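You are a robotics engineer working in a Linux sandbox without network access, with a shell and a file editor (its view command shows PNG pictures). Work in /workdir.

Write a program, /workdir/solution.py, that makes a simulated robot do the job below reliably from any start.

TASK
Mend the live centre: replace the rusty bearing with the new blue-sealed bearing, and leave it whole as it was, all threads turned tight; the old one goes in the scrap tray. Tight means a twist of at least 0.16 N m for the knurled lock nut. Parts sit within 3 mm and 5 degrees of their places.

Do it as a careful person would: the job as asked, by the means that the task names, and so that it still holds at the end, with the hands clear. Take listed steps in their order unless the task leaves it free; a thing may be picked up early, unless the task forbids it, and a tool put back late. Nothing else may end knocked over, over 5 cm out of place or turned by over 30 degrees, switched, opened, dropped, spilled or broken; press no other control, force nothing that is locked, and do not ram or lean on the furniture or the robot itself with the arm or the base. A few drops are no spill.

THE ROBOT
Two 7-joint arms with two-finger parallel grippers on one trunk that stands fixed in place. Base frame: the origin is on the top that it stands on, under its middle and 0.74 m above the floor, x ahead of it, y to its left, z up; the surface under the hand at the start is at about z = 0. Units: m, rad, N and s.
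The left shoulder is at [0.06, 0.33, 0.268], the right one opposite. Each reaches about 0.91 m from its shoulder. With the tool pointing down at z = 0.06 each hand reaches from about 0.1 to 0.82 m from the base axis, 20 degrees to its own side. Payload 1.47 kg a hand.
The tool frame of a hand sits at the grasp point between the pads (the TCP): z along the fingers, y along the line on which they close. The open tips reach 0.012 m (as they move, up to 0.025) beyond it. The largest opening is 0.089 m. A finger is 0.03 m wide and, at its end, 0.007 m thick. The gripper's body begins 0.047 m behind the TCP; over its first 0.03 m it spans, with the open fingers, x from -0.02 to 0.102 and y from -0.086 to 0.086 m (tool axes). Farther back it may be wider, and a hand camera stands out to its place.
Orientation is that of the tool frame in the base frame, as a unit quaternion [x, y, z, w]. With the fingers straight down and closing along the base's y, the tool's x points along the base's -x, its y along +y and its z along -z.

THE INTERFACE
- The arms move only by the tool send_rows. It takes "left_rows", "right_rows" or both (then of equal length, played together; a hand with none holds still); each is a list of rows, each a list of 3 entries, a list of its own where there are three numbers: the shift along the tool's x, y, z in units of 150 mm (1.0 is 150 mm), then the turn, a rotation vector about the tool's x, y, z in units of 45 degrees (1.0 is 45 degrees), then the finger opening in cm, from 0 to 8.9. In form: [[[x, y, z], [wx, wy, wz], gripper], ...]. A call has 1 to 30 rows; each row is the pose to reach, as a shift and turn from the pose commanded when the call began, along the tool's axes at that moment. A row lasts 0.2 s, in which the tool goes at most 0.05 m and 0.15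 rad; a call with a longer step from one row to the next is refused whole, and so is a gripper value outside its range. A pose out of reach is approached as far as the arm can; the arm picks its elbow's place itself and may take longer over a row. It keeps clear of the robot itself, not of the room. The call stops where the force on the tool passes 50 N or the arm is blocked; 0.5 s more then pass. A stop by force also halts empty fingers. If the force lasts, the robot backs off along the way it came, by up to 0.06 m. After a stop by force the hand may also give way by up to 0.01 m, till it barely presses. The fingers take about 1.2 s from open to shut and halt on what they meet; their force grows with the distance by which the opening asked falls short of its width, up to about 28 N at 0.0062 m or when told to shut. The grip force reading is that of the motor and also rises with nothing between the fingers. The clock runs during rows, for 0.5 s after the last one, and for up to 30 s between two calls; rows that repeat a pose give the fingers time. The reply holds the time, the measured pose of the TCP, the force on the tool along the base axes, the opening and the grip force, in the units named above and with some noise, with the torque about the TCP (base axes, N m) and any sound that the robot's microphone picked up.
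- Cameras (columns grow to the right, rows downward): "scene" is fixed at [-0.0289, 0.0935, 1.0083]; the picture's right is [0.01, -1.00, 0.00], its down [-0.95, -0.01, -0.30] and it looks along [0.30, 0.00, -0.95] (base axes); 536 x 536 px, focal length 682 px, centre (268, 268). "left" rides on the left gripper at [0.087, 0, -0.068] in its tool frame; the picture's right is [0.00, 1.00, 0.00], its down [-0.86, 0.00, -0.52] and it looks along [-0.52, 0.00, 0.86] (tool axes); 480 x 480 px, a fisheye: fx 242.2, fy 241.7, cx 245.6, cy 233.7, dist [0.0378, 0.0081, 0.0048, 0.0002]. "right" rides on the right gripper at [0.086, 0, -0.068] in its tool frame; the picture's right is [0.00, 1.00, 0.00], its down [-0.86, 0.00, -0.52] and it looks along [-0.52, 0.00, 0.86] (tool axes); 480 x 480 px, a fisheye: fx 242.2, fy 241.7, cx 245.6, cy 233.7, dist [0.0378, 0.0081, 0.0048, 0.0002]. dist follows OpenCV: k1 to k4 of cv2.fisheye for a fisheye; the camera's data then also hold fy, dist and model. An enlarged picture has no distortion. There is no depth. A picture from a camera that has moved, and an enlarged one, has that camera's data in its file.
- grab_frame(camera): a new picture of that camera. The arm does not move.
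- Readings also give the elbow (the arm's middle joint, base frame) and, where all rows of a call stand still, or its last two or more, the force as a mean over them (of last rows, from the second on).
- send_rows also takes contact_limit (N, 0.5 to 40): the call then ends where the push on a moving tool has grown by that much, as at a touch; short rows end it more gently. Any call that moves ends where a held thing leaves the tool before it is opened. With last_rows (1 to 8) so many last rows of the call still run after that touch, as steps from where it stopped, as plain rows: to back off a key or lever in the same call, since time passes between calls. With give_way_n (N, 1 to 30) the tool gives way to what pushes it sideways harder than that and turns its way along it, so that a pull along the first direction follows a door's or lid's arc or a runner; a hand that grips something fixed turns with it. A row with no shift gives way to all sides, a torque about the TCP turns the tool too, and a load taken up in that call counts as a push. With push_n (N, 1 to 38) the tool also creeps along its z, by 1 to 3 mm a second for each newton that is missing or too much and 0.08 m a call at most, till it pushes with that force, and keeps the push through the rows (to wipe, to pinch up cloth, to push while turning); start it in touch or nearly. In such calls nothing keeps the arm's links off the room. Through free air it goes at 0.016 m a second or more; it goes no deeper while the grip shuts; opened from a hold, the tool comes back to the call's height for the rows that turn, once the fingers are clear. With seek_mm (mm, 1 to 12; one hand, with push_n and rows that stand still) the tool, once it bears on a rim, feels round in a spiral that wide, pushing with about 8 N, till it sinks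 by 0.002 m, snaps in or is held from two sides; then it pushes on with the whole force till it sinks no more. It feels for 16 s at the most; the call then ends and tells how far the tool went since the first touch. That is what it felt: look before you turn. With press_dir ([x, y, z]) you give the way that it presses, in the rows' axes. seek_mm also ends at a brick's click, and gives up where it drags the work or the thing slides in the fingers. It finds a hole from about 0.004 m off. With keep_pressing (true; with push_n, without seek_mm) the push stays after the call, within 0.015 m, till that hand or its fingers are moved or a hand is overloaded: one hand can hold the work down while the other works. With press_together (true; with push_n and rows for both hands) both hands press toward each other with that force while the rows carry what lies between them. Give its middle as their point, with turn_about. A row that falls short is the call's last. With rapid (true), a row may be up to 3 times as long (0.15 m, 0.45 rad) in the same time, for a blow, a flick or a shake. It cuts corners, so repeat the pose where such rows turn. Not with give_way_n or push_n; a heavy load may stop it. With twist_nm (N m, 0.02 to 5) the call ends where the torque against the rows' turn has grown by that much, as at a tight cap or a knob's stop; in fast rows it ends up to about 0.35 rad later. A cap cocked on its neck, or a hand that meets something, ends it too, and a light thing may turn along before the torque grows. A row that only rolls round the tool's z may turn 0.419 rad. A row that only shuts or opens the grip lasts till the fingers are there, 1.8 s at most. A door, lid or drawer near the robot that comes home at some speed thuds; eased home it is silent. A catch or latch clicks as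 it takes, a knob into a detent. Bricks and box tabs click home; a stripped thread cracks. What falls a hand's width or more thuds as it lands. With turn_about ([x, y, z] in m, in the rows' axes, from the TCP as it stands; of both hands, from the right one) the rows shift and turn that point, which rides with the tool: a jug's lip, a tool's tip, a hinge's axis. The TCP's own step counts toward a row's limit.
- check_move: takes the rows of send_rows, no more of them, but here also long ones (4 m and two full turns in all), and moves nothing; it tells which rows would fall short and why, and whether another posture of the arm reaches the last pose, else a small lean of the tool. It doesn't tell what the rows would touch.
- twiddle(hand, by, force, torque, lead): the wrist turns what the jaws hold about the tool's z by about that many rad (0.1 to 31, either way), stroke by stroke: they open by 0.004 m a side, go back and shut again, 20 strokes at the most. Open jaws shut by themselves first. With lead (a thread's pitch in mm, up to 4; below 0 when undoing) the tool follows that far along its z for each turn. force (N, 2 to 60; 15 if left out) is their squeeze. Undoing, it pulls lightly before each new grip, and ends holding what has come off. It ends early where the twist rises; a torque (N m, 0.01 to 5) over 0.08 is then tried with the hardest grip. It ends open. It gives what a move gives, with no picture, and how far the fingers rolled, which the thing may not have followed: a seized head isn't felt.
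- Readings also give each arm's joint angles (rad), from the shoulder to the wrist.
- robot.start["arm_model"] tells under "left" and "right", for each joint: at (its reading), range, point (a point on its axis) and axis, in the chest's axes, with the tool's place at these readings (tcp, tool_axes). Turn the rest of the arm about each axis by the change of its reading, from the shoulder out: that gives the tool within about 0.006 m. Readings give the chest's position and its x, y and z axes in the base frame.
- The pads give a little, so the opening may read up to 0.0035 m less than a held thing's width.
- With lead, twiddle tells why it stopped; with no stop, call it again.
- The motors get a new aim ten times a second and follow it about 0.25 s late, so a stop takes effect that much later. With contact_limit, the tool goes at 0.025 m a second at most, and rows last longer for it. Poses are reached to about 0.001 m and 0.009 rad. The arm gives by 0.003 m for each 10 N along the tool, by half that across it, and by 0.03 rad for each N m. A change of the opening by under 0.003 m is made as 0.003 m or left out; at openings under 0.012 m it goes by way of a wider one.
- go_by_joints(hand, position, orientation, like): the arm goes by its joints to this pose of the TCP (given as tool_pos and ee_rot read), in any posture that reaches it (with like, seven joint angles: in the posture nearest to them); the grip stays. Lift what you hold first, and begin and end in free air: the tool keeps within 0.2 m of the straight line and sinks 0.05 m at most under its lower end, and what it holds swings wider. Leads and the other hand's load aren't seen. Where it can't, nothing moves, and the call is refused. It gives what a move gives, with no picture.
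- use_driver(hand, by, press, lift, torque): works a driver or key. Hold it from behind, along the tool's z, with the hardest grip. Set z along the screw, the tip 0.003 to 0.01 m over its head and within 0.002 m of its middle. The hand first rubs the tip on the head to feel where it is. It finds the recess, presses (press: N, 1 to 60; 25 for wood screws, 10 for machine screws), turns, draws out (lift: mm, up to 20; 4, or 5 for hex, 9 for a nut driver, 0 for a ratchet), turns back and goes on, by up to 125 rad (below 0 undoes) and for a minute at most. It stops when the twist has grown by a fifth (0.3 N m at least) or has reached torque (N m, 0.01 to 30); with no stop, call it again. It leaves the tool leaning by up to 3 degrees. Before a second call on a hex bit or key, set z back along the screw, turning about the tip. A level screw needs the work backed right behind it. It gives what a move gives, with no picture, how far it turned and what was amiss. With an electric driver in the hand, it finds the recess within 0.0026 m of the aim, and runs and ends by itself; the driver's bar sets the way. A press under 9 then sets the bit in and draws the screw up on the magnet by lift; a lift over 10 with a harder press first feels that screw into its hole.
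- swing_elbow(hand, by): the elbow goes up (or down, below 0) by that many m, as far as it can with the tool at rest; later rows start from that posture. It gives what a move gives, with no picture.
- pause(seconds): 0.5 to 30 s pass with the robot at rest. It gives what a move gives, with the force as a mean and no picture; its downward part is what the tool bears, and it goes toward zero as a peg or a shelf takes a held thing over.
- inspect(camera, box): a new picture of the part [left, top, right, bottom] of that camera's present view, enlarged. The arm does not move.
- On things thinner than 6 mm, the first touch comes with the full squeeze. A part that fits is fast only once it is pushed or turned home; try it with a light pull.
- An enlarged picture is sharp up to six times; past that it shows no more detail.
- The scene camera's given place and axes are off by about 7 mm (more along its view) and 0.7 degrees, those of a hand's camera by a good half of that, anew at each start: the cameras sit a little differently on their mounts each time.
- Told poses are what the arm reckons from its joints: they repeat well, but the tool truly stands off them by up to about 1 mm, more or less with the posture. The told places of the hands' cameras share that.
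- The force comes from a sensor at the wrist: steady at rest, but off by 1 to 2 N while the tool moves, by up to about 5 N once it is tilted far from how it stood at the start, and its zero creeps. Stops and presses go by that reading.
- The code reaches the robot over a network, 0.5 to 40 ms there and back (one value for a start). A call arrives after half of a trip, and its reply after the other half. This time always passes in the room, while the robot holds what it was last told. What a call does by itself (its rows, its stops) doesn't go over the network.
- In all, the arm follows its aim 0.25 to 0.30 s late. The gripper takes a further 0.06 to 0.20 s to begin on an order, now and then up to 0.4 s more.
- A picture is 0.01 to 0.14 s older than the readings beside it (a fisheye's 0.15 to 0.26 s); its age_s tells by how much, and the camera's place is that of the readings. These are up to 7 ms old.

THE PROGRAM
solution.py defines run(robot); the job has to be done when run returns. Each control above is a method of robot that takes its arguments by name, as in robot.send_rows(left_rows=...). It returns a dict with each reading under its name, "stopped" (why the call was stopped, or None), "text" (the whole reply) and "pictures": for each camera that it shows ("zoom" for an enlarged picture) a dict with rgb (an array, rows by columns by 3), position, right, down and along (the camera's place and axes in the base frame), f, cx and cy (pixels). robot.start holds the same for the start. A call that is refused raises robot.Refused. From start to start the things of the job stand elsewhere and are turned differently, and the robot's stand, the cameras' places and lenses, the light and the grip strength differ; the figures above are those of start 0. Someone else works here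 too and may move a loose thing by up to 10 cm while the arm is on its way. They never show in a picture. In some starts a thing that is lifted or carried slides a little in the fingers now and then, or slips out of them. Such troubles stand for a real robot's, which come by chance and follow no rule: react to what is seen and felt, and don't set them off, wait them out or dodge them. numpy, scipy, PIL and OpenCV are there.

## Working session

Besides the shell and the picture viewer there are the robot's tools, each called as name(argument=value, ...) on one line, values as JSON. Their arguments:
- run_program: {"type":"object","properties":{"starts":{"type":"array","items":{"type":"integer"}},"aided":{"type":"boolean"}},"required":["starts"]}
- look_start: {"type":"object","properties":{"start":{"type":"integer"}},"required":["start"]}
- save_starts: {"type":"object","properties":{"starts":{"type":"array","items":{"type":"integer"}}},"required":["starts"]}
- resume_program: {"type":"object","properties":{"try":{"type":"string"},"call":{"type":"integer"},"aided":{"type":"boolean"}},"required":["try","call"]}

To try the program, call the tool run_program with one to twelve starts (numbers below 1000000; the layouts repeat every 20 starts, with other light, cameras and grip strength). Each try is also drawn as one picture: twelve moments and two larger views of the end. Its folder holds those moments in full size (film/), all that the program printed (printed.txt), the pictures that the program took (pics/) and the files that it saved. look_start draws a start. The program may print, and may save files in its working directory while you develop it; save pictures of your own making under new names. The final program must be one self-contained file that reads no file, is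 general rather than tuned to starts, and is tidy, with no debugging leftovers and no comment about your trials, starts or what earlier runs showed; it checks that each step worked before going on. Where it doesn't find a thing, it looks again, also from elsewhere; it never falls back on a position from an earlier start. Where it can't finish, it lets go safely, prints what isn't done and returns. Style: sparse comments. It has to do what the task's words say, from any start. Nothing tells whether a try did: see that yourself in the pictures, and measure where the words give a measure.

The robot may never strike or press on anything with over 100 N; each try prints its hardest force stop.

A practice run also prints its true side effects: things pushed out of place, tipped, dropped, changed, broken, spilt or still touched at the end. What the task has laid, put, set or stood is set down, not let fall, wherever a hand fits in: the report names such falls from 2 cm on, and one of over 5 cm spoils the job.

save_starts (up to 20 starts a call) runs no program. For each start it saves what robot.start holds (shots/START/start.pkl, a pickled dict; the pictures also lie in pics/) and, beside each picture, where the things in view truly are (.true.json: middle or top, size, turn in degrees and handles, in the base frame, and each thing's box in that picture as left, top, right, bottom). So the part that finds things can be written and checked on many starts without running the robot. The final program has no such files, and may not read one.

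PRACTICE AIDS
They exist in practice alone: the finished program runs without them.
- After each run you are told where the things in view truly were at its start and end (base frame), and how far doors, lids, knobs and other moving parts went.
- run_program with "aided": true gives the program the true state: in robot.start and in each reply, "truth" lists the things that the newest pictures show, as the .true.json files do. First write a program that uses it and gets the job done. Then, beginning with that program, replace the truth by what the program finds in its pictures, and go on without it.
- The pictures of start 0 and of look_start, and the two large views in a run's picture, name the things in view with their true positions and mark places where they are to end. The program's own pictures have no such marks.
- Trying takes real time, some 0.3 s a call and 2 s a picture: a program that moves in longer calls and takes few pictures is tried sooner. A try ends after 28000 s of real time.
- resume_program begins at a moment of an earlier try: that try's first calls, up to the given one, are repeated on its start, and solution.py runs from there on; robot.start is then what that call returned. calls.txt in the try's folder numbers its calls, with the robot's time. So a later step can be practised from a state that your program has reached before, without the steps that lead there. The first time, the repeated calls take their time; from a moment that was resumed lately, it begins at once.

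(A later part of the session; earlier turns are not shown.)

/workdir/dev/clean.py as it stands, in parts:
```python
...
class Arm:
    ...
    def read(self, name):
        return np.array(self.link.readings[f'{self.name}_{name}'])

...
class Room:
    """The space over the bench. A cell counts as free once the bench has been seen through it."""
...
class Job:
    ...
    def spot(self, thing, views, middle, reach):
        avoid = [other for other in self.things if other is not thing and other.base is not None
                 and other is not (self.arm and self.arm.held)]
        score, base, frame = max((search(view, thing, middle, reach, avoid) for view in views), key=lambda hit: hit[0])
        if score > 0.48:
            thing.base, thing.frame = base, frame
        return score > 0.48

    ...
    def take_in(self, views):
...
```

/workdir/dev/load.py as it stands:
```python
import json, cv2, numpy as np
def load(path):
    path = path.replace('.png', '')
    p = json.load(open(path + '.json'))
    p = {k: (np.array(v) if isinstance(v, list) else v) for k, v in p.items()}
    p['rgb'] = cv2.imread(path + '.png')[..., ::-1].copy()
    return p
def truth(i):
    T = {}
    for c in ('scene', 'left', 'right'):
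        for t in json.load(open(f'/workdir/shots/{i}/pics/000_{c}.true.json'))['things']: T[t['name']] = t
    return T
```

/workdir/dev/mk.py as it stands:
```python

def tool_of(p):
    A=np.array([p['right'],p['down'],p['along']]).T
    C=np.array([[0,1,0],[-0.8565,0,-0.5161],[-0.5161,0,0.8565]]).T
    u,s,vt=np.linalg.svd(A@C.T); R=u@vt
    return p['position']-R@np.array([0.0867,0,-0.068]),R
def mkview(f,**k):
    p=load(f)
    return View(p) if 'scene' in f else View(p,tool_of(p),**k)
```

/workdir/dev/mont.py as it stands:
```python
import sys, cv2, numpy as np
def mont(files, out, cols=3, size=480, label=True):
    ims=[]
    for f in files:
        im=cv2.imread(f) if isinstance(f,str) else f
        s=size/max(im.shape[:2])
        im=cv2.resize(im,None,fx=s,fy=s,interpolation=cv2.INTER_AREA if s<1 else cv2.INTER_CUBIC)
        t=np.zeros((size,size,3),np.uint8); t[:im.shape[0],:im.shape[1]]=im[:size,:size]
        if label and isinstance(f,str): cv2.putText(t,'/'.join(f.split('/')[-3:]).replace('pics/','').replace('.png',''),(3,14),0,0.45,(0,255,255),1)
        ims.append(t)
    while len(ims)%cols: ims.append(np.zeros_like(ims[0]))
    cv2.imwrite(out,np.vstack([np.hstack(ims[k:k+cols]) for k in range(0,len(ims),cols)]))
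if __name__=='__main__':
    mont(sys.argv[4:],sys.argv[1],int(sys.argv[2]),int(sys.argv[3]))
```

View /workdir/runs/007_start0/film.png

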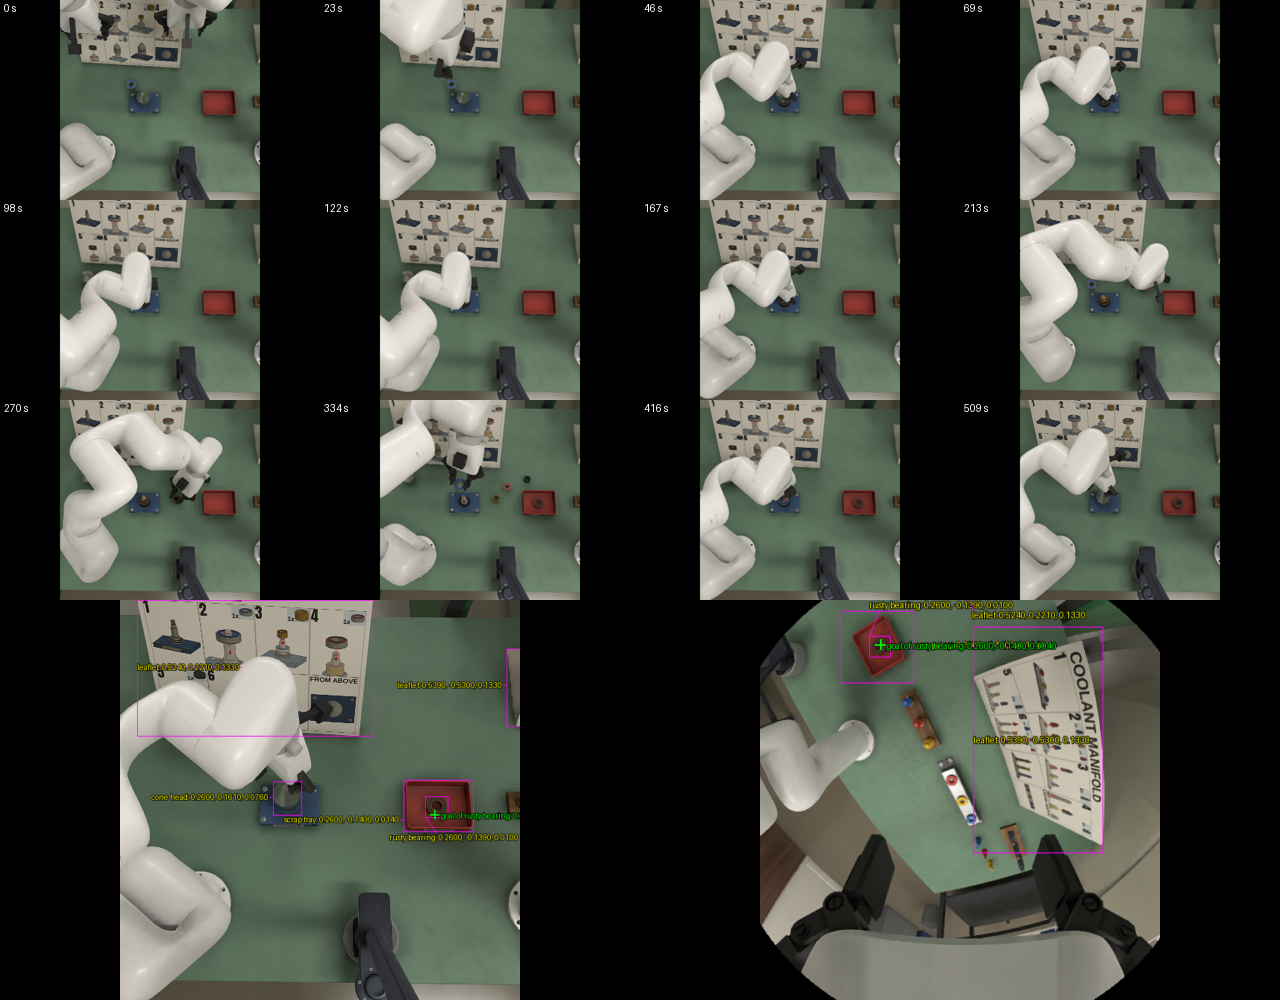

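```bash
cd /workdir; python3 dev/mont.py pics/m1.png 2 480 runs/007_start0/room.png runs/007_start7/room.png; sed -n '176,400p' runs/007_start0/printed.txt | grep -v go_b | cut -c1-170 | head -110
```

```text
      #167 298.1 send10 p=[0.2592, -0.1399, 0.0325] yaw=45 tilt=0.1 F=[0.2, -0.5, 0.0] Tz=0.000 w=0.0416 {'contact_limit': 4} stopped in row 10 (left hand): the force on 
      #168 299.4 send2 p=[0.2591, -0.1389, 0.0325] yaw=45 tilt=0.1 F=[0.3, -0.3, -0.4] Tz=0.000 w=0.0560  
      #169 301.6 send8 p=[0.2593, -0.1391, 0.1393] yaw=45 tilt=0.2 F=[0.2, -0.3, -0.4] Tz=-0.010 w=0.0560  
>> pick_up blue bearing t=302 #169
      #170 302.8 send1 p=[0.2593, -0.1391, 0.1393] yaw=45 tilt=0.1 F=[0.0, -0.1, -0.4] Tz=0.000 w=0.0660  
   hover left [0.3323 0.2154 0.1437] strain 21.14 q [ 0.731 -0.513  0.01   2.841 -0.71   0.92  -1.143]
   spot blue bearing True est [0.3378 0.2183 0.    ] true [0.338, 0.219, 0.006] tilt 0 z [0.0, 0.012] @309 err [-0.2 -0.7  0. ]
   pinpoint blue bearing 0.6041666666666666 est [0.3376 0.2194 0.    ] true [0.338, 0.219, 0.006] tilt 0 z [0.0, 0.012] @309 err [-0.4  0.4  0. ]
      #177 310.4 send3 p=[0.3327, 0.2156, 0.0555] yaw=-135 tilt=31.6 F=[-0.3, 0.5, -0.7] Tz=-0.040 w=0.0660  
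      #178 312.5 send8 p=[0.3335, 0.2153, 0.0316] yaw=-135 tilt=31.5 F=[0.0, 0.4, -0.6] Tz=-0.030 w=0.0660 {'contact_limit': 5} 
      #179 314.5 send2 p=[0.3333, 0.2155, 0.0315] yaw=-135 tilt=31.6 F=[-0.2, 0.5, -0.5] Tz=-0.050 w=0.0000  
Trying again: the blue bearing is not between the fingers.
>> recover blue bearing t=314 #179
      #180 316.2 send1 p=[0.3333, 0.2155, 0.0314] yaw=-135 tilt=31.4 F=[-0.2, 0.3, -0.7] Tz=-0.030 w=0.0660  
      #181 318.6 send8 p=[0.3334, 0.2151, 0.1392] yaw=-135 tilt=31.6 F=[-0.2, 0.7, -1.0] Tz=-0.070 w=0.0660  
>> pick_up blue bearing t=319 #181
      #182 319.3 send1 p=[0.3336, 0.2152, 0.1391] yaw=-135 tilt=31.5 F=[-0.3, 0.6, -1.0] Tz=-0.050 w=0.0660  
   hover left [0.3334 0.2152 0.1437] strain 20.92 q [ 0.707 -0.513  0.028  2.841 -0.702  0.909 -1.155]
   spot blue bearing True est [0.3876 0.2369 0.    ] true [0.39, 0.236, 0.006] tilt 0 z [0.0, 0.012] @320 err [-2.4  0.9  0. ]
   pinpoint blue bearing 0.65625 est [0.3901 0.237  0.    ] true [0.39, 0.236, 0.006] tilt 0 z [0.0, 0.012] @320 err [0.1 1.  0. ]
   hover left [0.3846 0.2348 0.1437] strain 72.60 q [ 0.41  -0.531  0.002  2.916 -0.864  0.517 -1.62 ]
   spot blue bearing True est [0.3892 0.2362 0.    ] true [0.39, 0.236, 0.006] tilt 0 z [0.0, 0.012] @322 err [-0.8  0.2  0. ]
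   pinpoint blue bearing 0.7083333333333334 est [0.3895 0.2367 0.    ] true [0.39, 0.236, 0.006] tilt 0 z [0.0, 0.012] @322 err [-0.5  0.7  0. ]
      #191 323.4 send3 p=[0.3839, 0.2339, 0.0555] yaw=-157 tilt=31.4 F=[0.1, 0.1, -0.7] Tz=0.000 w=0.0660  
      #192 325.6 send8 p=[0.3834, 0.234, 0.0315] yaw=-157 tilt=31.4 F=[0.0, 0.0, -0.7] Tz=0.010 w=0.0660 {'contact_limit': 5} 
      #193 327.7 send2 p=[0.3835, 0.2338, 0.0316] yaw=-157 tilt=31.4 F=[-0.1, 0.2, -0.5] Tz=-0.010 w=0.0416  
      #194 329.9 send8 p=[0.3831, 0.2346, 0.1435] yaw=-157 tilt=31.3 F=[0.1, 0.3, -1.3] Tz=-0.020 w=0.0416  
>> fit_on blue bearing t=330 #194
   hover left [0.2645 0.1585 0.1437] strain 43.96 q [ 0.569 -0.108  0.037  2.412  0.113  1.381  0.155]
      #199 336.1 send1 p=[0.2645, 0.1584, 0.144] yaw=-23 tilt=31.5 F=[0.2, 0.0, -0.7] Tz=-0.030 w=0.0416  
      #200 342.2 send27 p=[0.2665, 0.1576, 0.0691] yaw=-23 tilt=31.1 F=[2.2, -2.6, -0.8] Tz=-0.040 w=0.0416 {'contact_limit': 6} stopped in row 27 (left hand): the force 
      #201 343.6 send2 p=[0.2644, 0.1585, 0.0678] yaw=-22 tilt=31.8 F=[0.0, -0.4, 0.0] Tz=-0.060 w=0.0556  
      #202 345.1 send5 p=[0.2646, 0.158, 0.1388] yaw=-22 tilt=31.5 F=[0.2, -0.2, -0.1] Tz=-0.040 w=0.0556  
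>> pick_up spacer t=345 #202
      #203 345.9 send1 p=[0.2647, 0.1579, 0.1386] yaw=-22 tilt=31.6 F=[0.1, -0.4, -0.1] Tz=-0.060 w=0.0556  
   hover left [0.2801 0.0275 0.1452] strain 9.69 q [0.892 0.229 0.012 1.995 0.058 1.464 0.099]
   spot spacer True est [0.2751 0.0334 0.    ] true [0.276, 0.032, 0.009] tilt 0 z [0.0, 0.018] @352 err [-0.9  1.4  0. ]
   pinpoint spacer 0.9211292266845703 est [0.2753 0.0331 0.    ] true [0.276, 0.032, 0.009] tilt 0 z [0.0, 0.018] @352 err [-0.7  1.1  0. ]
      #210 353.0 send3 p=[0.2803, 0.0284, 0.0631] yaw=-45 tilt=31.5 F=[0.1, -0.2, 0.1] Tz=-0.050 w=0.0556  
      #211 355.8 send11 p=[0.2799, 0.0288, 0.0329] yaw=-45 tilt=31.5 F=[-0.1, -0.3, -0.1] Tz=-0.060 w=0.0556 {'contact_limit': 5} 
      #212 357.6 send2 p=[0.2799, 0.0288, 0.0329] yaw=-45 tilt=31.5 F=[-0.1, -0.1, 0.0] Tz=-0.060 w=0.0300  
      #213 359.7 send8 p=[0.2792, 0.029, 0.1453] yaw=-45 tilt=31.5 F=[-0.2, -0.1, -1.1] Tz=-0.050 w=0.0300  
>> fit_on spacer t=360 #213
   hover left [0.2645 0.1585 0.1452] strain 37.21 q [ 0.555 -0.11   0.047  2.41   0.115  1.384  0.15 ]
      #218 364.8 send1 p=[0.2644, 0.1582, 0.1449] yaw=-23 tilt=31.6 F=[0.4, -0.5, -0.7] Tz=-0.050 w=0.0300  
      #219 370.2 send23 p=[0.2643, 0.1584, 0.0809] yaw=-23 tilt=31.6 F=[-0.3, -0.5, 0.4] Tz=-0.080 w=0.0300 {'contact_limit': 6} stopped in row 23 (left hand): the force 
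      #220 371.6 send2 p=[0.2643, 0.1584, 0.0808] yaw=-23 tilt=31.6 F=[0.0, -0.3, -0.2] Tz=-0.060 w=0.0440  
      #221 373.3 send5 p=[0.2648, 0.1586, 0.1408] yaw=-23 tilt=31.6 F=[0.1, -0.6, -0.2] Tz=-0.080 w=0.0440  
>> pick_up red bearing t=373 #221
      #222 374.4 send1 p=[0.2648, 0.1585, 0.1408] yaw=-23 tilt=31.6 F=[0.0, -0.4, -0.1] Tz=-0.070 w=0.0592  
   hover left [ 0.3328 -0.0166  0.142 ] strain 7.43 q [ 0.82   0.155  0.112  2.08  -0.073  1.103 -0.204]
   spot red bearing True est [ 0.3308 -0.0149  0.    ] true [0.331, -0.015, 0.006] tilt 0 z [0.0, 0.011] @378 err [-0.2  0.1 -0.5]
   pinpoint red bearing 0.9583333333333334 est [ 0.3295 -0.0148  0.    ] true [0.331, -0.015, 0.006] tilt 0 z [0.0, 0.011] @378 err [-1.5  0.2 -0.5]
      #229 380.0 send3 p=[0.3302, -0.0166, 0.0531] yaw=-67 tilt=11.4 F=[0.0, -0.1, -0.3] Tz=-0.020 w=0.0592  
      #230 382.1 send8 p=[0.3302, -0.0172, 0.0304] yaw=-67 tilt=11.4 F=[-0.2, 0.0, -0.3] Tz=-0.020 w=0.0592 {'contact_limit': 5} 
      #231 383.7 send2 p=[0.3302, -0.0172, 0.0306] yaw=-67 tilt=11.4 F=[-0.1, -0.2, 0.1] Tz=-0.020 w=0.0348  
      #232 386.0 send8 p=[0.3304, -0.0168, 0.1427] yaw=-67 tilt=11.4 F=[-0.1, 0.0, -1.2] Tz=-0.020 w=0.0348  
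>> fit_on red bearing t=386 #232
   hover left [0.2604 0.1595 0.142 ] strain 1.02 q [ 0.689 -0.438  0.026  2.695 -0.003  1.084 -0.07 ]
      #237 390.5 send1 p=[0.2608, 0.1596, 0.1422] yaw=-45 tilt=11.4 F=[0.0, -0.1, -1.0] Tz=-0.010 w=0.0348  
      #238 394.7 send17 p=[0.2608, 0.1595, 0.0965] yaw=-45 tilt=11.4 F=[-0.1, -0.4, -0.1] Tz=-0.030 w=0.0348 {'contact_limit': 6} stopped in row 17 (left hand): the force
      #239 396.0 send2 p=[0.2608, 0.1595, 0.0965] yaw=-45 tilt=11.4 F=[0.1, -0.1, -0.6] Tz=-0.030 w=0.0488  
      #240 397.2 send3 p=[0.2605, 0.1595, 0.14] yaw=-45 tilt=11.3 F=[0.1, -0.1, -0.4] Tz=-0.020 w=0.0488  
>> pick_up lock nut t=397 #240
      #241 398.2 send1 p=[0.2604, 0.1595, 0.1398] yaw=-45 tilt=11.4 F=[-0.1, -0.2, -0.5] Tz=-0.020 w=0.0540  
   hover left [ 0.3664 -0.0965  0.142 ] strain 11.42 q [0.894 0.19  0.017 2.115 0.194 0.689 2.34 ]
   spot lock nut True est [ 0.3651 -0.0958  0.    ] true [0.365, -0.099, 0.007] tilt 0 z [0.0, 0.013] @404 err [ 0.1  3.2 -0.5]
   pinpoint lock nut 0.7156781174066499 est [ 0.3645 -0.0979  0.    ] true [0.365, -0.099, 0.007] tilt 0 z [0.0, 0.013] @404 err [-0.5  1.1 -0.5]
      #248 405.5 send3 p=[0.3654, -0.0964, 0.0556] yaw=90 tilt=11.5 F=[0.0, -0.7, -0.3] Tz=0.010 w=0.0540  
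      #249 407.9 send9 p=[0.3649, -0.0961, 0.0303] yaw=90 tilt=11.5 F=[0.3, -0.6, -0.4] Tz=-0.010 w=0.0540 {'contact_limit': 5} 
      #250 409.5 send2 p=[0.3649, -0.096, 0.0305] yaw=90 tilt=11.5 F=[0.3, -0.6, -0.1] Tz=-0.010 w=0.0300  
      #251 411.6 send8 p=[0.3646, -0.0959, 0.1423] yaw=90 tilt=11.5 F=[0.1, -0.6, -1.2] Tz=0.000 w=0.0300  
>> fit_on lock nut t=412 #251
>> screw_on  t=412 #251
   hover left [0.2561 0.1579 0.1418] strain 0.43 q [ 0.688 -0.648  0.035  2.864  0.026  0.925  1.484]
      #256 416.5 send1 p=[0.256, 0.1576, 0.1418] yaw=45 tilt=0.1 F=[0.3, -0.2, -1.0] Tz=0.000 w=0.0300  
      #257 418.9 send10 p=[0.2567, 0.1578, 0.1204] yaw=45 tilt=0.0 F=[-0.3, -0.2, 0.0] Tz=-0.010 w=0.0300 {'contact_limit': 4} stopped in row 10 (left hand): the force on
      #258 424.9 send27 p=[0.2563, 0.1578, 0.1208] yaw=-98 tilt=0.2 F=[-0.9, 0.6, 2.1] Tz=0.010 w=0.0300 {'twist_nm': 0.12} 
      #259 427.5 send8 p=[0.2595, 0.1611, 0.1149] yaw=45 tilt=0.2 F=[0.1, 0.0, -0.5] Tz=-0.010 w=0.0412  
      #260 429.9 send7 p=[0.2604, 0.1605, 0.1158] yaw=-98 tilt=0.2 F=[2.5, 0.6, 1.5] Tz=0.010 w=0.0292 {'twist_nm': 0.12} 
      #261 432.3 send8 p=[0.2591, 0.1605, 0.1141] yaw=45 tilt=0.2 F=[0.2, -0.3, -0.5] Tz=0.000 w=0.0412  
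      #262 435.3 send7 p=[0.2613, 0.16, 0.1159] yaw=-98 tilt=0.5 F=[3.0, -0.7, 1.7] Tz=-0.020 w=0.0300 {'twist_nm': 0.12} 
      #263 438.3 send8 p=[0.259, 0.161, 0.1135] yaw=45 tilt=0.2 F=[0.3, -0.2, -0.4] Tz=0.000 w=0.0412  
      #264 441.2 send7 p=[0.2591, 0.1607, 0.1145] yaw=-98 tilt=0.0 F=[-1.7, 0.8, 4.0] Tz=0.020 w=0.0000 {'twist_nm': 0.12} 
      #265 444.4 send8 p=[0.2588, 0.1612, 0.1136] yaw=45 tilt=0.2 F=[0.3, -0.1, -0.7] Tz=-0.010 w=0.0420  
      #266 446.9 send7 p=[0.2592, 0.1604, 0.1145] yaw=12 tilt=0.2 F=[-0.2, -0.7, 0.4] Tz=-0.020 w=0.0000 {'twist_nm': 0.12} stopped in row 4 (left hand): the held thing l
      #267 450.7 send16 p=[0.2594, 0.1605, 0.1145] yaw=-5 tilt=0.1 F=[0.1, -0.3, -0.4] Tz=-0.010 w=0.0000 {'twist_nm': 0.1} 
      #268 451.8 send3 p=[0.2593, 0.1605, 0.1145] yaw=-5 tilt=0.1 F=[0.2, -0.3, -0.5] Tz=-0.010 w=0.0000  
      #269 455.6 send16 p=[0.2593, 0.1603, 0.1145] yaw=-23 tilt=0.1 F=[0.4, -0.2, -0.4] Tz=-0.010 w=0.0000 {'twist_nm': 0.1} 
      #270 456.8 send3 p=[0.2593, 0.1603, 0.1145] yaw=-23 tilt=0.1 F=[0.1, -0.4, -0.5] Tz=-0.010 w=0.0000  
      #271 460.5 send16 p=[0.2594, 0.1603, 0.1145] yaw=-40 tilt=0.1 F=[0.0, -0.4, -0.6] Tz=-0.010 w=0.0000 {'twist_nm': 0.1} 
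      #272 461.7 send3 p=[0.2594, 0.1603, 0.1145] yaw=-40 tilt=0.1 F=[0.1, -0.5, -0.5] Tz=-0.010 w=0.0000  
      #273 465.5 send16 p=[0.2593, 0.1604, 0.1145] yaw=-57 tilt=0.1 F=[0.4, -0.5, -0.5] Tz=0.000 w=0.0000 {'twist_nm': 0.1} 
      #274 466.6 send3 p=[0.2594, 0.1605, 0.1145] yaw=-57 tilt=0.1 F=[0.2, -0.3, -0.3] Tz=0.000 w=0.0000  
      #275 468.2 send2 p=[0.2596, 0.1605, 0.1149] yaw=-57 tilt=0.1 F=[0.3, -0.3, -0.3] Tz=-0.010 w=0.0440  
      #276 469.2 send2 p=[0.2594, 0.1603, 0.1392] yaw=-57 tilt=0.3 F=[0.3, -0.4, -0.4] Tz=0.000 w=0.0440  
>> pick_up cone head t=469 #276
      #277 470.5 send1 p=[0.2594, 0.1602, 0.1393] yaw=-57 tilt=0.3 F=[0.2, -0.4, -0.6] Tz=-0.010 w=0.0760  
   hover left [0.3548 0.3916 0.162 ] strain 7.11 q [-0.202 -0.504 -0.002  2.71  -0.003  0.941 -2.948]
   spot cone head True est [0.3523 0.3916 0.    ] true [0.354, 0.391, 0.044] tilt 0 z [0.0, 0.089] @477 err [-1.7  0.6  0.5]
   pinpoint cone head 0.8665719168526785 est [0.3531 0.3918 0.    ] true [0.354, 0.391, 0.044] tilt 0 z [0.0, 0.089] @477 err [-0.9  0.8  0.5]
      #284 478.1 send1 p=[0.3529, 0.3917, 0.1515] yaw=-157 tilt=0.3 F=[0.3, -0.5, -0.6] Tz=-0.010 w=0.0760  
      #285 484.7 send30 p=[0.3533, 0.3918, 0.0619] yaw=-157 tilt=0.2 F=[0.2, -0.4, -0.4] Tz=-0.010 w=0.0760 {'contact_limit': 5} 
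      #286 486.1 send4 p=[0.3531, 0.3917, 0.0502] yaw=-157 tilt=0.3 F=[0.3, -0.3, -0.4] Tz=-0.010 w=0.0760 {'contact_limit': 5} 
      #287 487.6 send2 p=[0.3531, 0.3912, 0.0504] yaw=-157 tilt=0.1 F=[0.3, 0.3, 0.2] Tz=0.010 w=0.0520  
      #288 489.8 send8 p=[0.353, 0.3916, 0.1624] yaw=-157 tilt=0.2 F=[0.2, -0.4, -6.7] Tz=-0.010 w=0.0520  
>> fit_on cone head t=490 #288
   hover left [0.259  0.1608 0.162 ] strain 6.28 q [ 0.688 -0.684  0.017  2.822  0.012  1.005 -0.093]
      #293 497.8 send1 p=[0.2588, 0.1605, 0.1624] yaw=-45 tilt=0.3 F=[0.1, -0.3, -6.3] Tz=-0.010 w=0.0520  
      #294 504.3 send28 p=[0.2599, 0.1602, 0.0825] yaw=-45 tilt=0.2 F=[1.4, -2.2, -6.6] Tz=-0.010 w=0.0520 {'contact_limit': 6} stopped in row 28 (left hand): the force o
```

View /workdir/pics/m1.png

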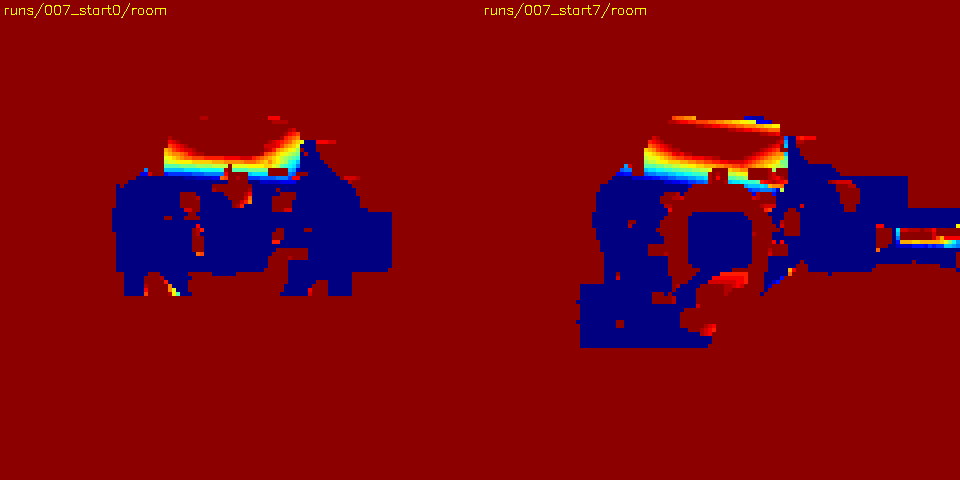

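```bash
cd /workdir; grep -n "calibrated\|Trying\|SOUND\|REFUSED\|CHECK" runs/007_start7/printed.txt | cut -c1-250; awk '/>> screw_on/{f=1} f{print} /pick_up cone/{if(f)exit}' runs/007_start7/printed.txt | cut -c1-170 | head -50; awk '/>> unscrew/{f=1} f{print} /park lock/{if(f)exit}' runs/007_start7/printed.txt | cut -c1-170 | sed -n '5,14p;36,50p'; ls runs/007_start0/pics | head -40; head -12 runs/007_start0/calls.txt
```

```text
21:   calibrated left 0.8108705116610222 [ 0.0041 -0.003   0.0036 -0.0026 -0.0045  0.0114] est [0.2112 0.5093 0.032 ] true [0.21, 0.51, 0.076] tilt 0 z [0.032, 0.121] @28 err [ 1.2 -0.7  0.5] walls [(array([-0.,  1.,  0.]), np.float64(1.1220036035769
162:Trying again: the blue bearing is not between the fingers.
282:Trying again: the cone head does not go down to its seat.
292:Trying again: the cone head does not go down to its seat.
302:Trying again: the cone head does not go down to its seat.
312:Trying again: the cone head does not go down to its seat.
322:Trying again: the cone head does not go down to its seat.
>> screw_on  t=393 #228
      #229 394.0 go_b p=[0.3142, 0.2477, 0.3302] yaw=-158 tilt=31.2 F=[0.6, 0.1, -0.9] Tz=0.010 w=0.0293  
      #230 399.0 go_b p=[0.2221, 0.5053, 0.3304] yaw=157 tilt=0.3 F=[0.3, 0.1, -0.6] Tz=0.000 w=0.0293  
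      #231 400.4 go_b p=[0.2218, 0.5051, 0.1427] yaw=157 tilt=0.3 F=[0.3, -0.1, -0.7] Tz=0.000 w=0.0293  
   hover left [0.2218 0.5049 0.1421] strain 12.16 q [-0.848 -0.768  0.028  2.929  0.019  0.981  1.908]
      #233 401.1 send1 p=[0.2217, 0.5051, 0.1427] yaw=157 tilt=0.3 F=[0.3, 0.0, -0.6] Tz=0.000 w=0.0293  
      #234 404.0 send10 p=[0.2218, 0.5056, 0.1155] yaw=157 tilt=0.3 F=[0.0, 0.1, 0.4] Tz=0.000 w=0.0293 {'contact_limit': 4} stopped in row 10 (left hand): the force on t
      #235 405.6 send27 p=[0.2199, 0.5029, 0.1154] yaw=140 tilt=0.7 F=[0.2, 0.3, 0.3] Tz=0.010 w=0.0293 {'twist_nm': 0.12} stopped in row 6 (left hand): the torque grew b
      #236 410.7 send16 p=[0.218, 0.5009, 0.1151] yaw=125 tilt=1.2 F=[-0.1, 0.3, 0.1] Tz=0.010 w=0.0293 {'twist_nm': 0.1} stopped in row 15 (left hand): the torque grew b
      #237 411.9 send3 p=[0.2179, 0.5009, 0.1151] yaw=125 tilt=1.2 F=[-0.1, 0.2, 0.0] Tz=0.010 w=0.0293  
      #238 415.9 send16 p=[0.2162, 0.5003, 0.1147] yaw=116 tilt=2.0 F=[-0.6, 0.0, 0.2] Tz=0.010 w=0.0293 {'twist_nm': 0.1} stopped in row 10 (left hand): the torque grew 
      #239 417.0 send3 p=[0.2162, 0.5003, 0.1146] yaw=116 tilt=2.0 F=[-0.6, 0.1, 0.1] Tz=0.010 w=0.0293  
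      #240 422.5 send16 p=[0.2137, 0.4997, 0.1147] yaw=100 tilt=2.2 F=[-1.2, -0.5, 0.3] Tz=0.020 w=0.0293 {'twist_nm': 0.1} stopped in row 15 (left hand): the torque grew
      #241 423.6 send3 p=[0.2137, 0.4997, 0.1147] yaw=100 tilt=2.2 F=[-0.4, -0.2, 0.3] Tz=0.020 w=0.0293  
      #242 427.9 send16 p=[0.2115, 0.4988, 0.1146] yaw=89 tilt=2.9 F=[-1.2, -0.4, 0.5] Tz=0.030 w=0.0293 {'twist_nm': 0.1} stopped in row 12 (left hand): the torque grew 
      #243 429.0 send3 p=[0.2115, 0.4988, 0.1145] yaw=89 tilt=2.9 F=[-1.1, -0.6, 0.5] Tz=0.020 w=0.0293  
      #244 430.4 send2 p=[0.2115, 0.4988, 0.1145] yaw=89 tilt=2.9 F=[0.1, 0.0, 0.1] Tz=0.010 w=0.0432  
      #245 431.5 send2 p=[0.2115, 0.499, 0.1399] yaw=89 tilt=2.7 F=[0.4, 0.0, 0.1] Tz=0.000 w=0.0432  
>> pick_up cone head t=432 #245
      #48 70.7 go_b p=[0.2111, 0.5093, 0.1395] yaw=-113 tilt=0.2 F=[0.0, -0.3, 0.1] Tz=0.000 w=0.0435  
   hover left [0.2112 0.5093 0.1395] strain 5.84 q [-0.819 -0.782 -0.054  2.943 -0.049  0.981 -2.796]
      #50 71.5 send1 p=[0.2112, 0.5096, 0.1298] yaw=-113 tilt=0.3 F=[0.2, -0.3, 0.1] Tz=0.000 w=0.0435  
      #51 73.8 send9 p=[0.2108, 0.5095, 0.1047] yaw=-113 tilt=0.1 F=[0.2, -0.4, 0.0] Tz=0.000 w=0.0435 {'contact_limit': 5} 
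      #52 75.4 send2 p=[0.2102, 0.5099, 0.1047] yaw=-113 tilt=0.2 F=[-2.2, 1.2, 0.4] Tz=0.000 w=0.0296  
      #53 80.9 send25 p=[0.2113, 0.5106, 0.1056] yaw=31 tilt=0.3 F=[1.8, 7.9, -7.6] Tz=-0.040 w=0.0287  
      #54 83.9 send8 p=[0.2105, 0.5091, 0.1054] yaw=-113 tilt=0.2 F=[0.3, -0.6, -0.1] Tz=0.000 w=0.0412  
      #55 86.8 send10 p=[0.2114, 0.5108, 0.1063] yaw=31 tilt=0.4 F=[1.4, 8.1, -7.2] Tz=-0.030 w=0.0296  
      #56 90.0 send8 p=[0.2113, 0.5095, 0.1059] yaw=-113 tilt=0.1 F=[0.5, -0.3, -0.2] Tz=0.000 w=0.0415  
      #57 93.1 send10 p=[0.2109, 0.5105, 0.1067] yaw=31 tilt=0.3 F=[1.6, 7.7, -9.4] Tz=-0.040 w=0.0299  
      #79 159.3 send10 p=[0.2114, 0.5108, 0.1142] yaw=31 tilt=0.3 F=[2.0, 7.6, -3.5] Tz=-0.040 w=0.0293  
      #80 162.0 send8 p=[0.2106, 0.5095, 0.114] yaw=-112 tilt=0.2 F=[0.2, -0.2, 0.0] Tz=0.000 w=0.0412  
      #81 165.2 send10 p=[0.211, 0.5105, 0.1148] yaw=31 tilt=0.2 F=[1.7, 8.4, -7.1] Tz=-0.040 w=0.0293  
      #82 168.2 send8 p=[0.2115, 0.5089, 0.1147] yaw=-113 tilt=0.2 F=[0.5, -0.3, -0.2] Tz=-0.010 w=0.0415  
      #83 171.1 send10 p=[0.2117, 0.5089, 0.1186] yaw=31 tilt=0.2 F=[0.6, -0.4, -0.8] Tz=-0.010 w=0.0296  
      #84 172.8 send6 p=[0.2116, 0.5093, 0.1306] yaw=30 tilt=0.2 F=[0.4, -0.1, -1.1] Tz=-0.010 w=0.0296 {'contact_limit': 6} 
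      #85 173.6 send1 p=[0.2113, 0.5088, 0.1394] yaw=30 tilt=0.2 F=[0.5, 0.1, -0.8] Tz=0.000 w=0.0296  
>> park lock nut t=174 #85
000_left.json
000_left.png
000_right.json
000_right.png
000_scene.json
000_scene.png
005_left.json
005_left.png
006_zoom.json
006_zoom.png
008_left.json
008_left.png
009_zoom.json
009_zoom.png
011_left.json
011_left.png
012_zoom.json
012_zoom.png
015_left.json
015_left.png
016_zoom.json
016_zoom.png
018_left.json
018_left.png
019_zoom.json
019_zoom.png
024_left.json
024_left.png
025_zoom.json
025_zoom.png
031_left.json
031_left.png
032_zoom.json
032_zoom.png
162_left.json
162_left.png
165_left.json
165_left.png
166_zoom.json
166_zoom.png
1 4.0 s go_by_joints
2 4.0 s check_move
3 7.0 s go_by_joints
4 7.3 s grab_frame
5 7.3 s inspect
6 8.8 s go_by_joints
7 9.1 s grab_frame
8 9.2 s inspect
9 10.8 s go_by_joints
10 11.1 s grab_frame
11 11.1 s inspect
12 12.8 s go_by_joints
```

```bash
cd /workdir; cat > dev/t9.py <<'EOF'
import sys,pickle,time,glob; sys.path.insert(0,'dev')
from load import *; from mont import mont
exec(open('dev/clean.py').read()); exec(open('dev/mk.py').read())
class R: pass
ims=[]
for run,i in (('runs/007_start0',0),('runs/007_start7',7)):
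    r=R(); r.start=pickle.load(open(f'shots/{i}/start.pkl','rb')); j=Job(r)
    fs=[f for f in sorted(glob.glob(run+'/pics/0[0-3]*png')) if 'zoom' not in f]
    views=[mkview(f) for f in fs]
    j.spot(j.plate,views[:3],[.25,0],.8); j.room=Room(j.plate.base,j.arms); j.take_in(views)
    free=j.room.free.copy()
    for a in j.arms+[None]:
        free|=np.linalg.norm((j.room.cells[:,:,:1]-(a.shoulder if a else 0))[...,:2],axis=-1)<0.16
    for mode in (0,1,2):
        occ=~free
        for k in range(1,occ.shape[2]):
            below=occ[:,:,k-1].astype(np.uint8)
            if mode==1 and k%3 or mode==2: below=cv2.dilate(below,np.ones((3,3),np.uint8) if k%2 else cv2.getStructuringElement(cv2.MORPH_CROSS,(3,3)))
            occ[:,:,k]&=below>0
        h=(occ*np.arange(1,occ.shape[2]+1)).max(2)
        ims.append(cv2.resize(cv2.applyColorMap((h[::-1, ::-1] * 9).astype(np.uint8), cv2.COLORMAP_JET), None, fx=4, fy=4, interpolation=0))
mont(ims,'pics/m1.png',3,480)
EOF
python3 dev/t9.py
```

```text
(no output)
```

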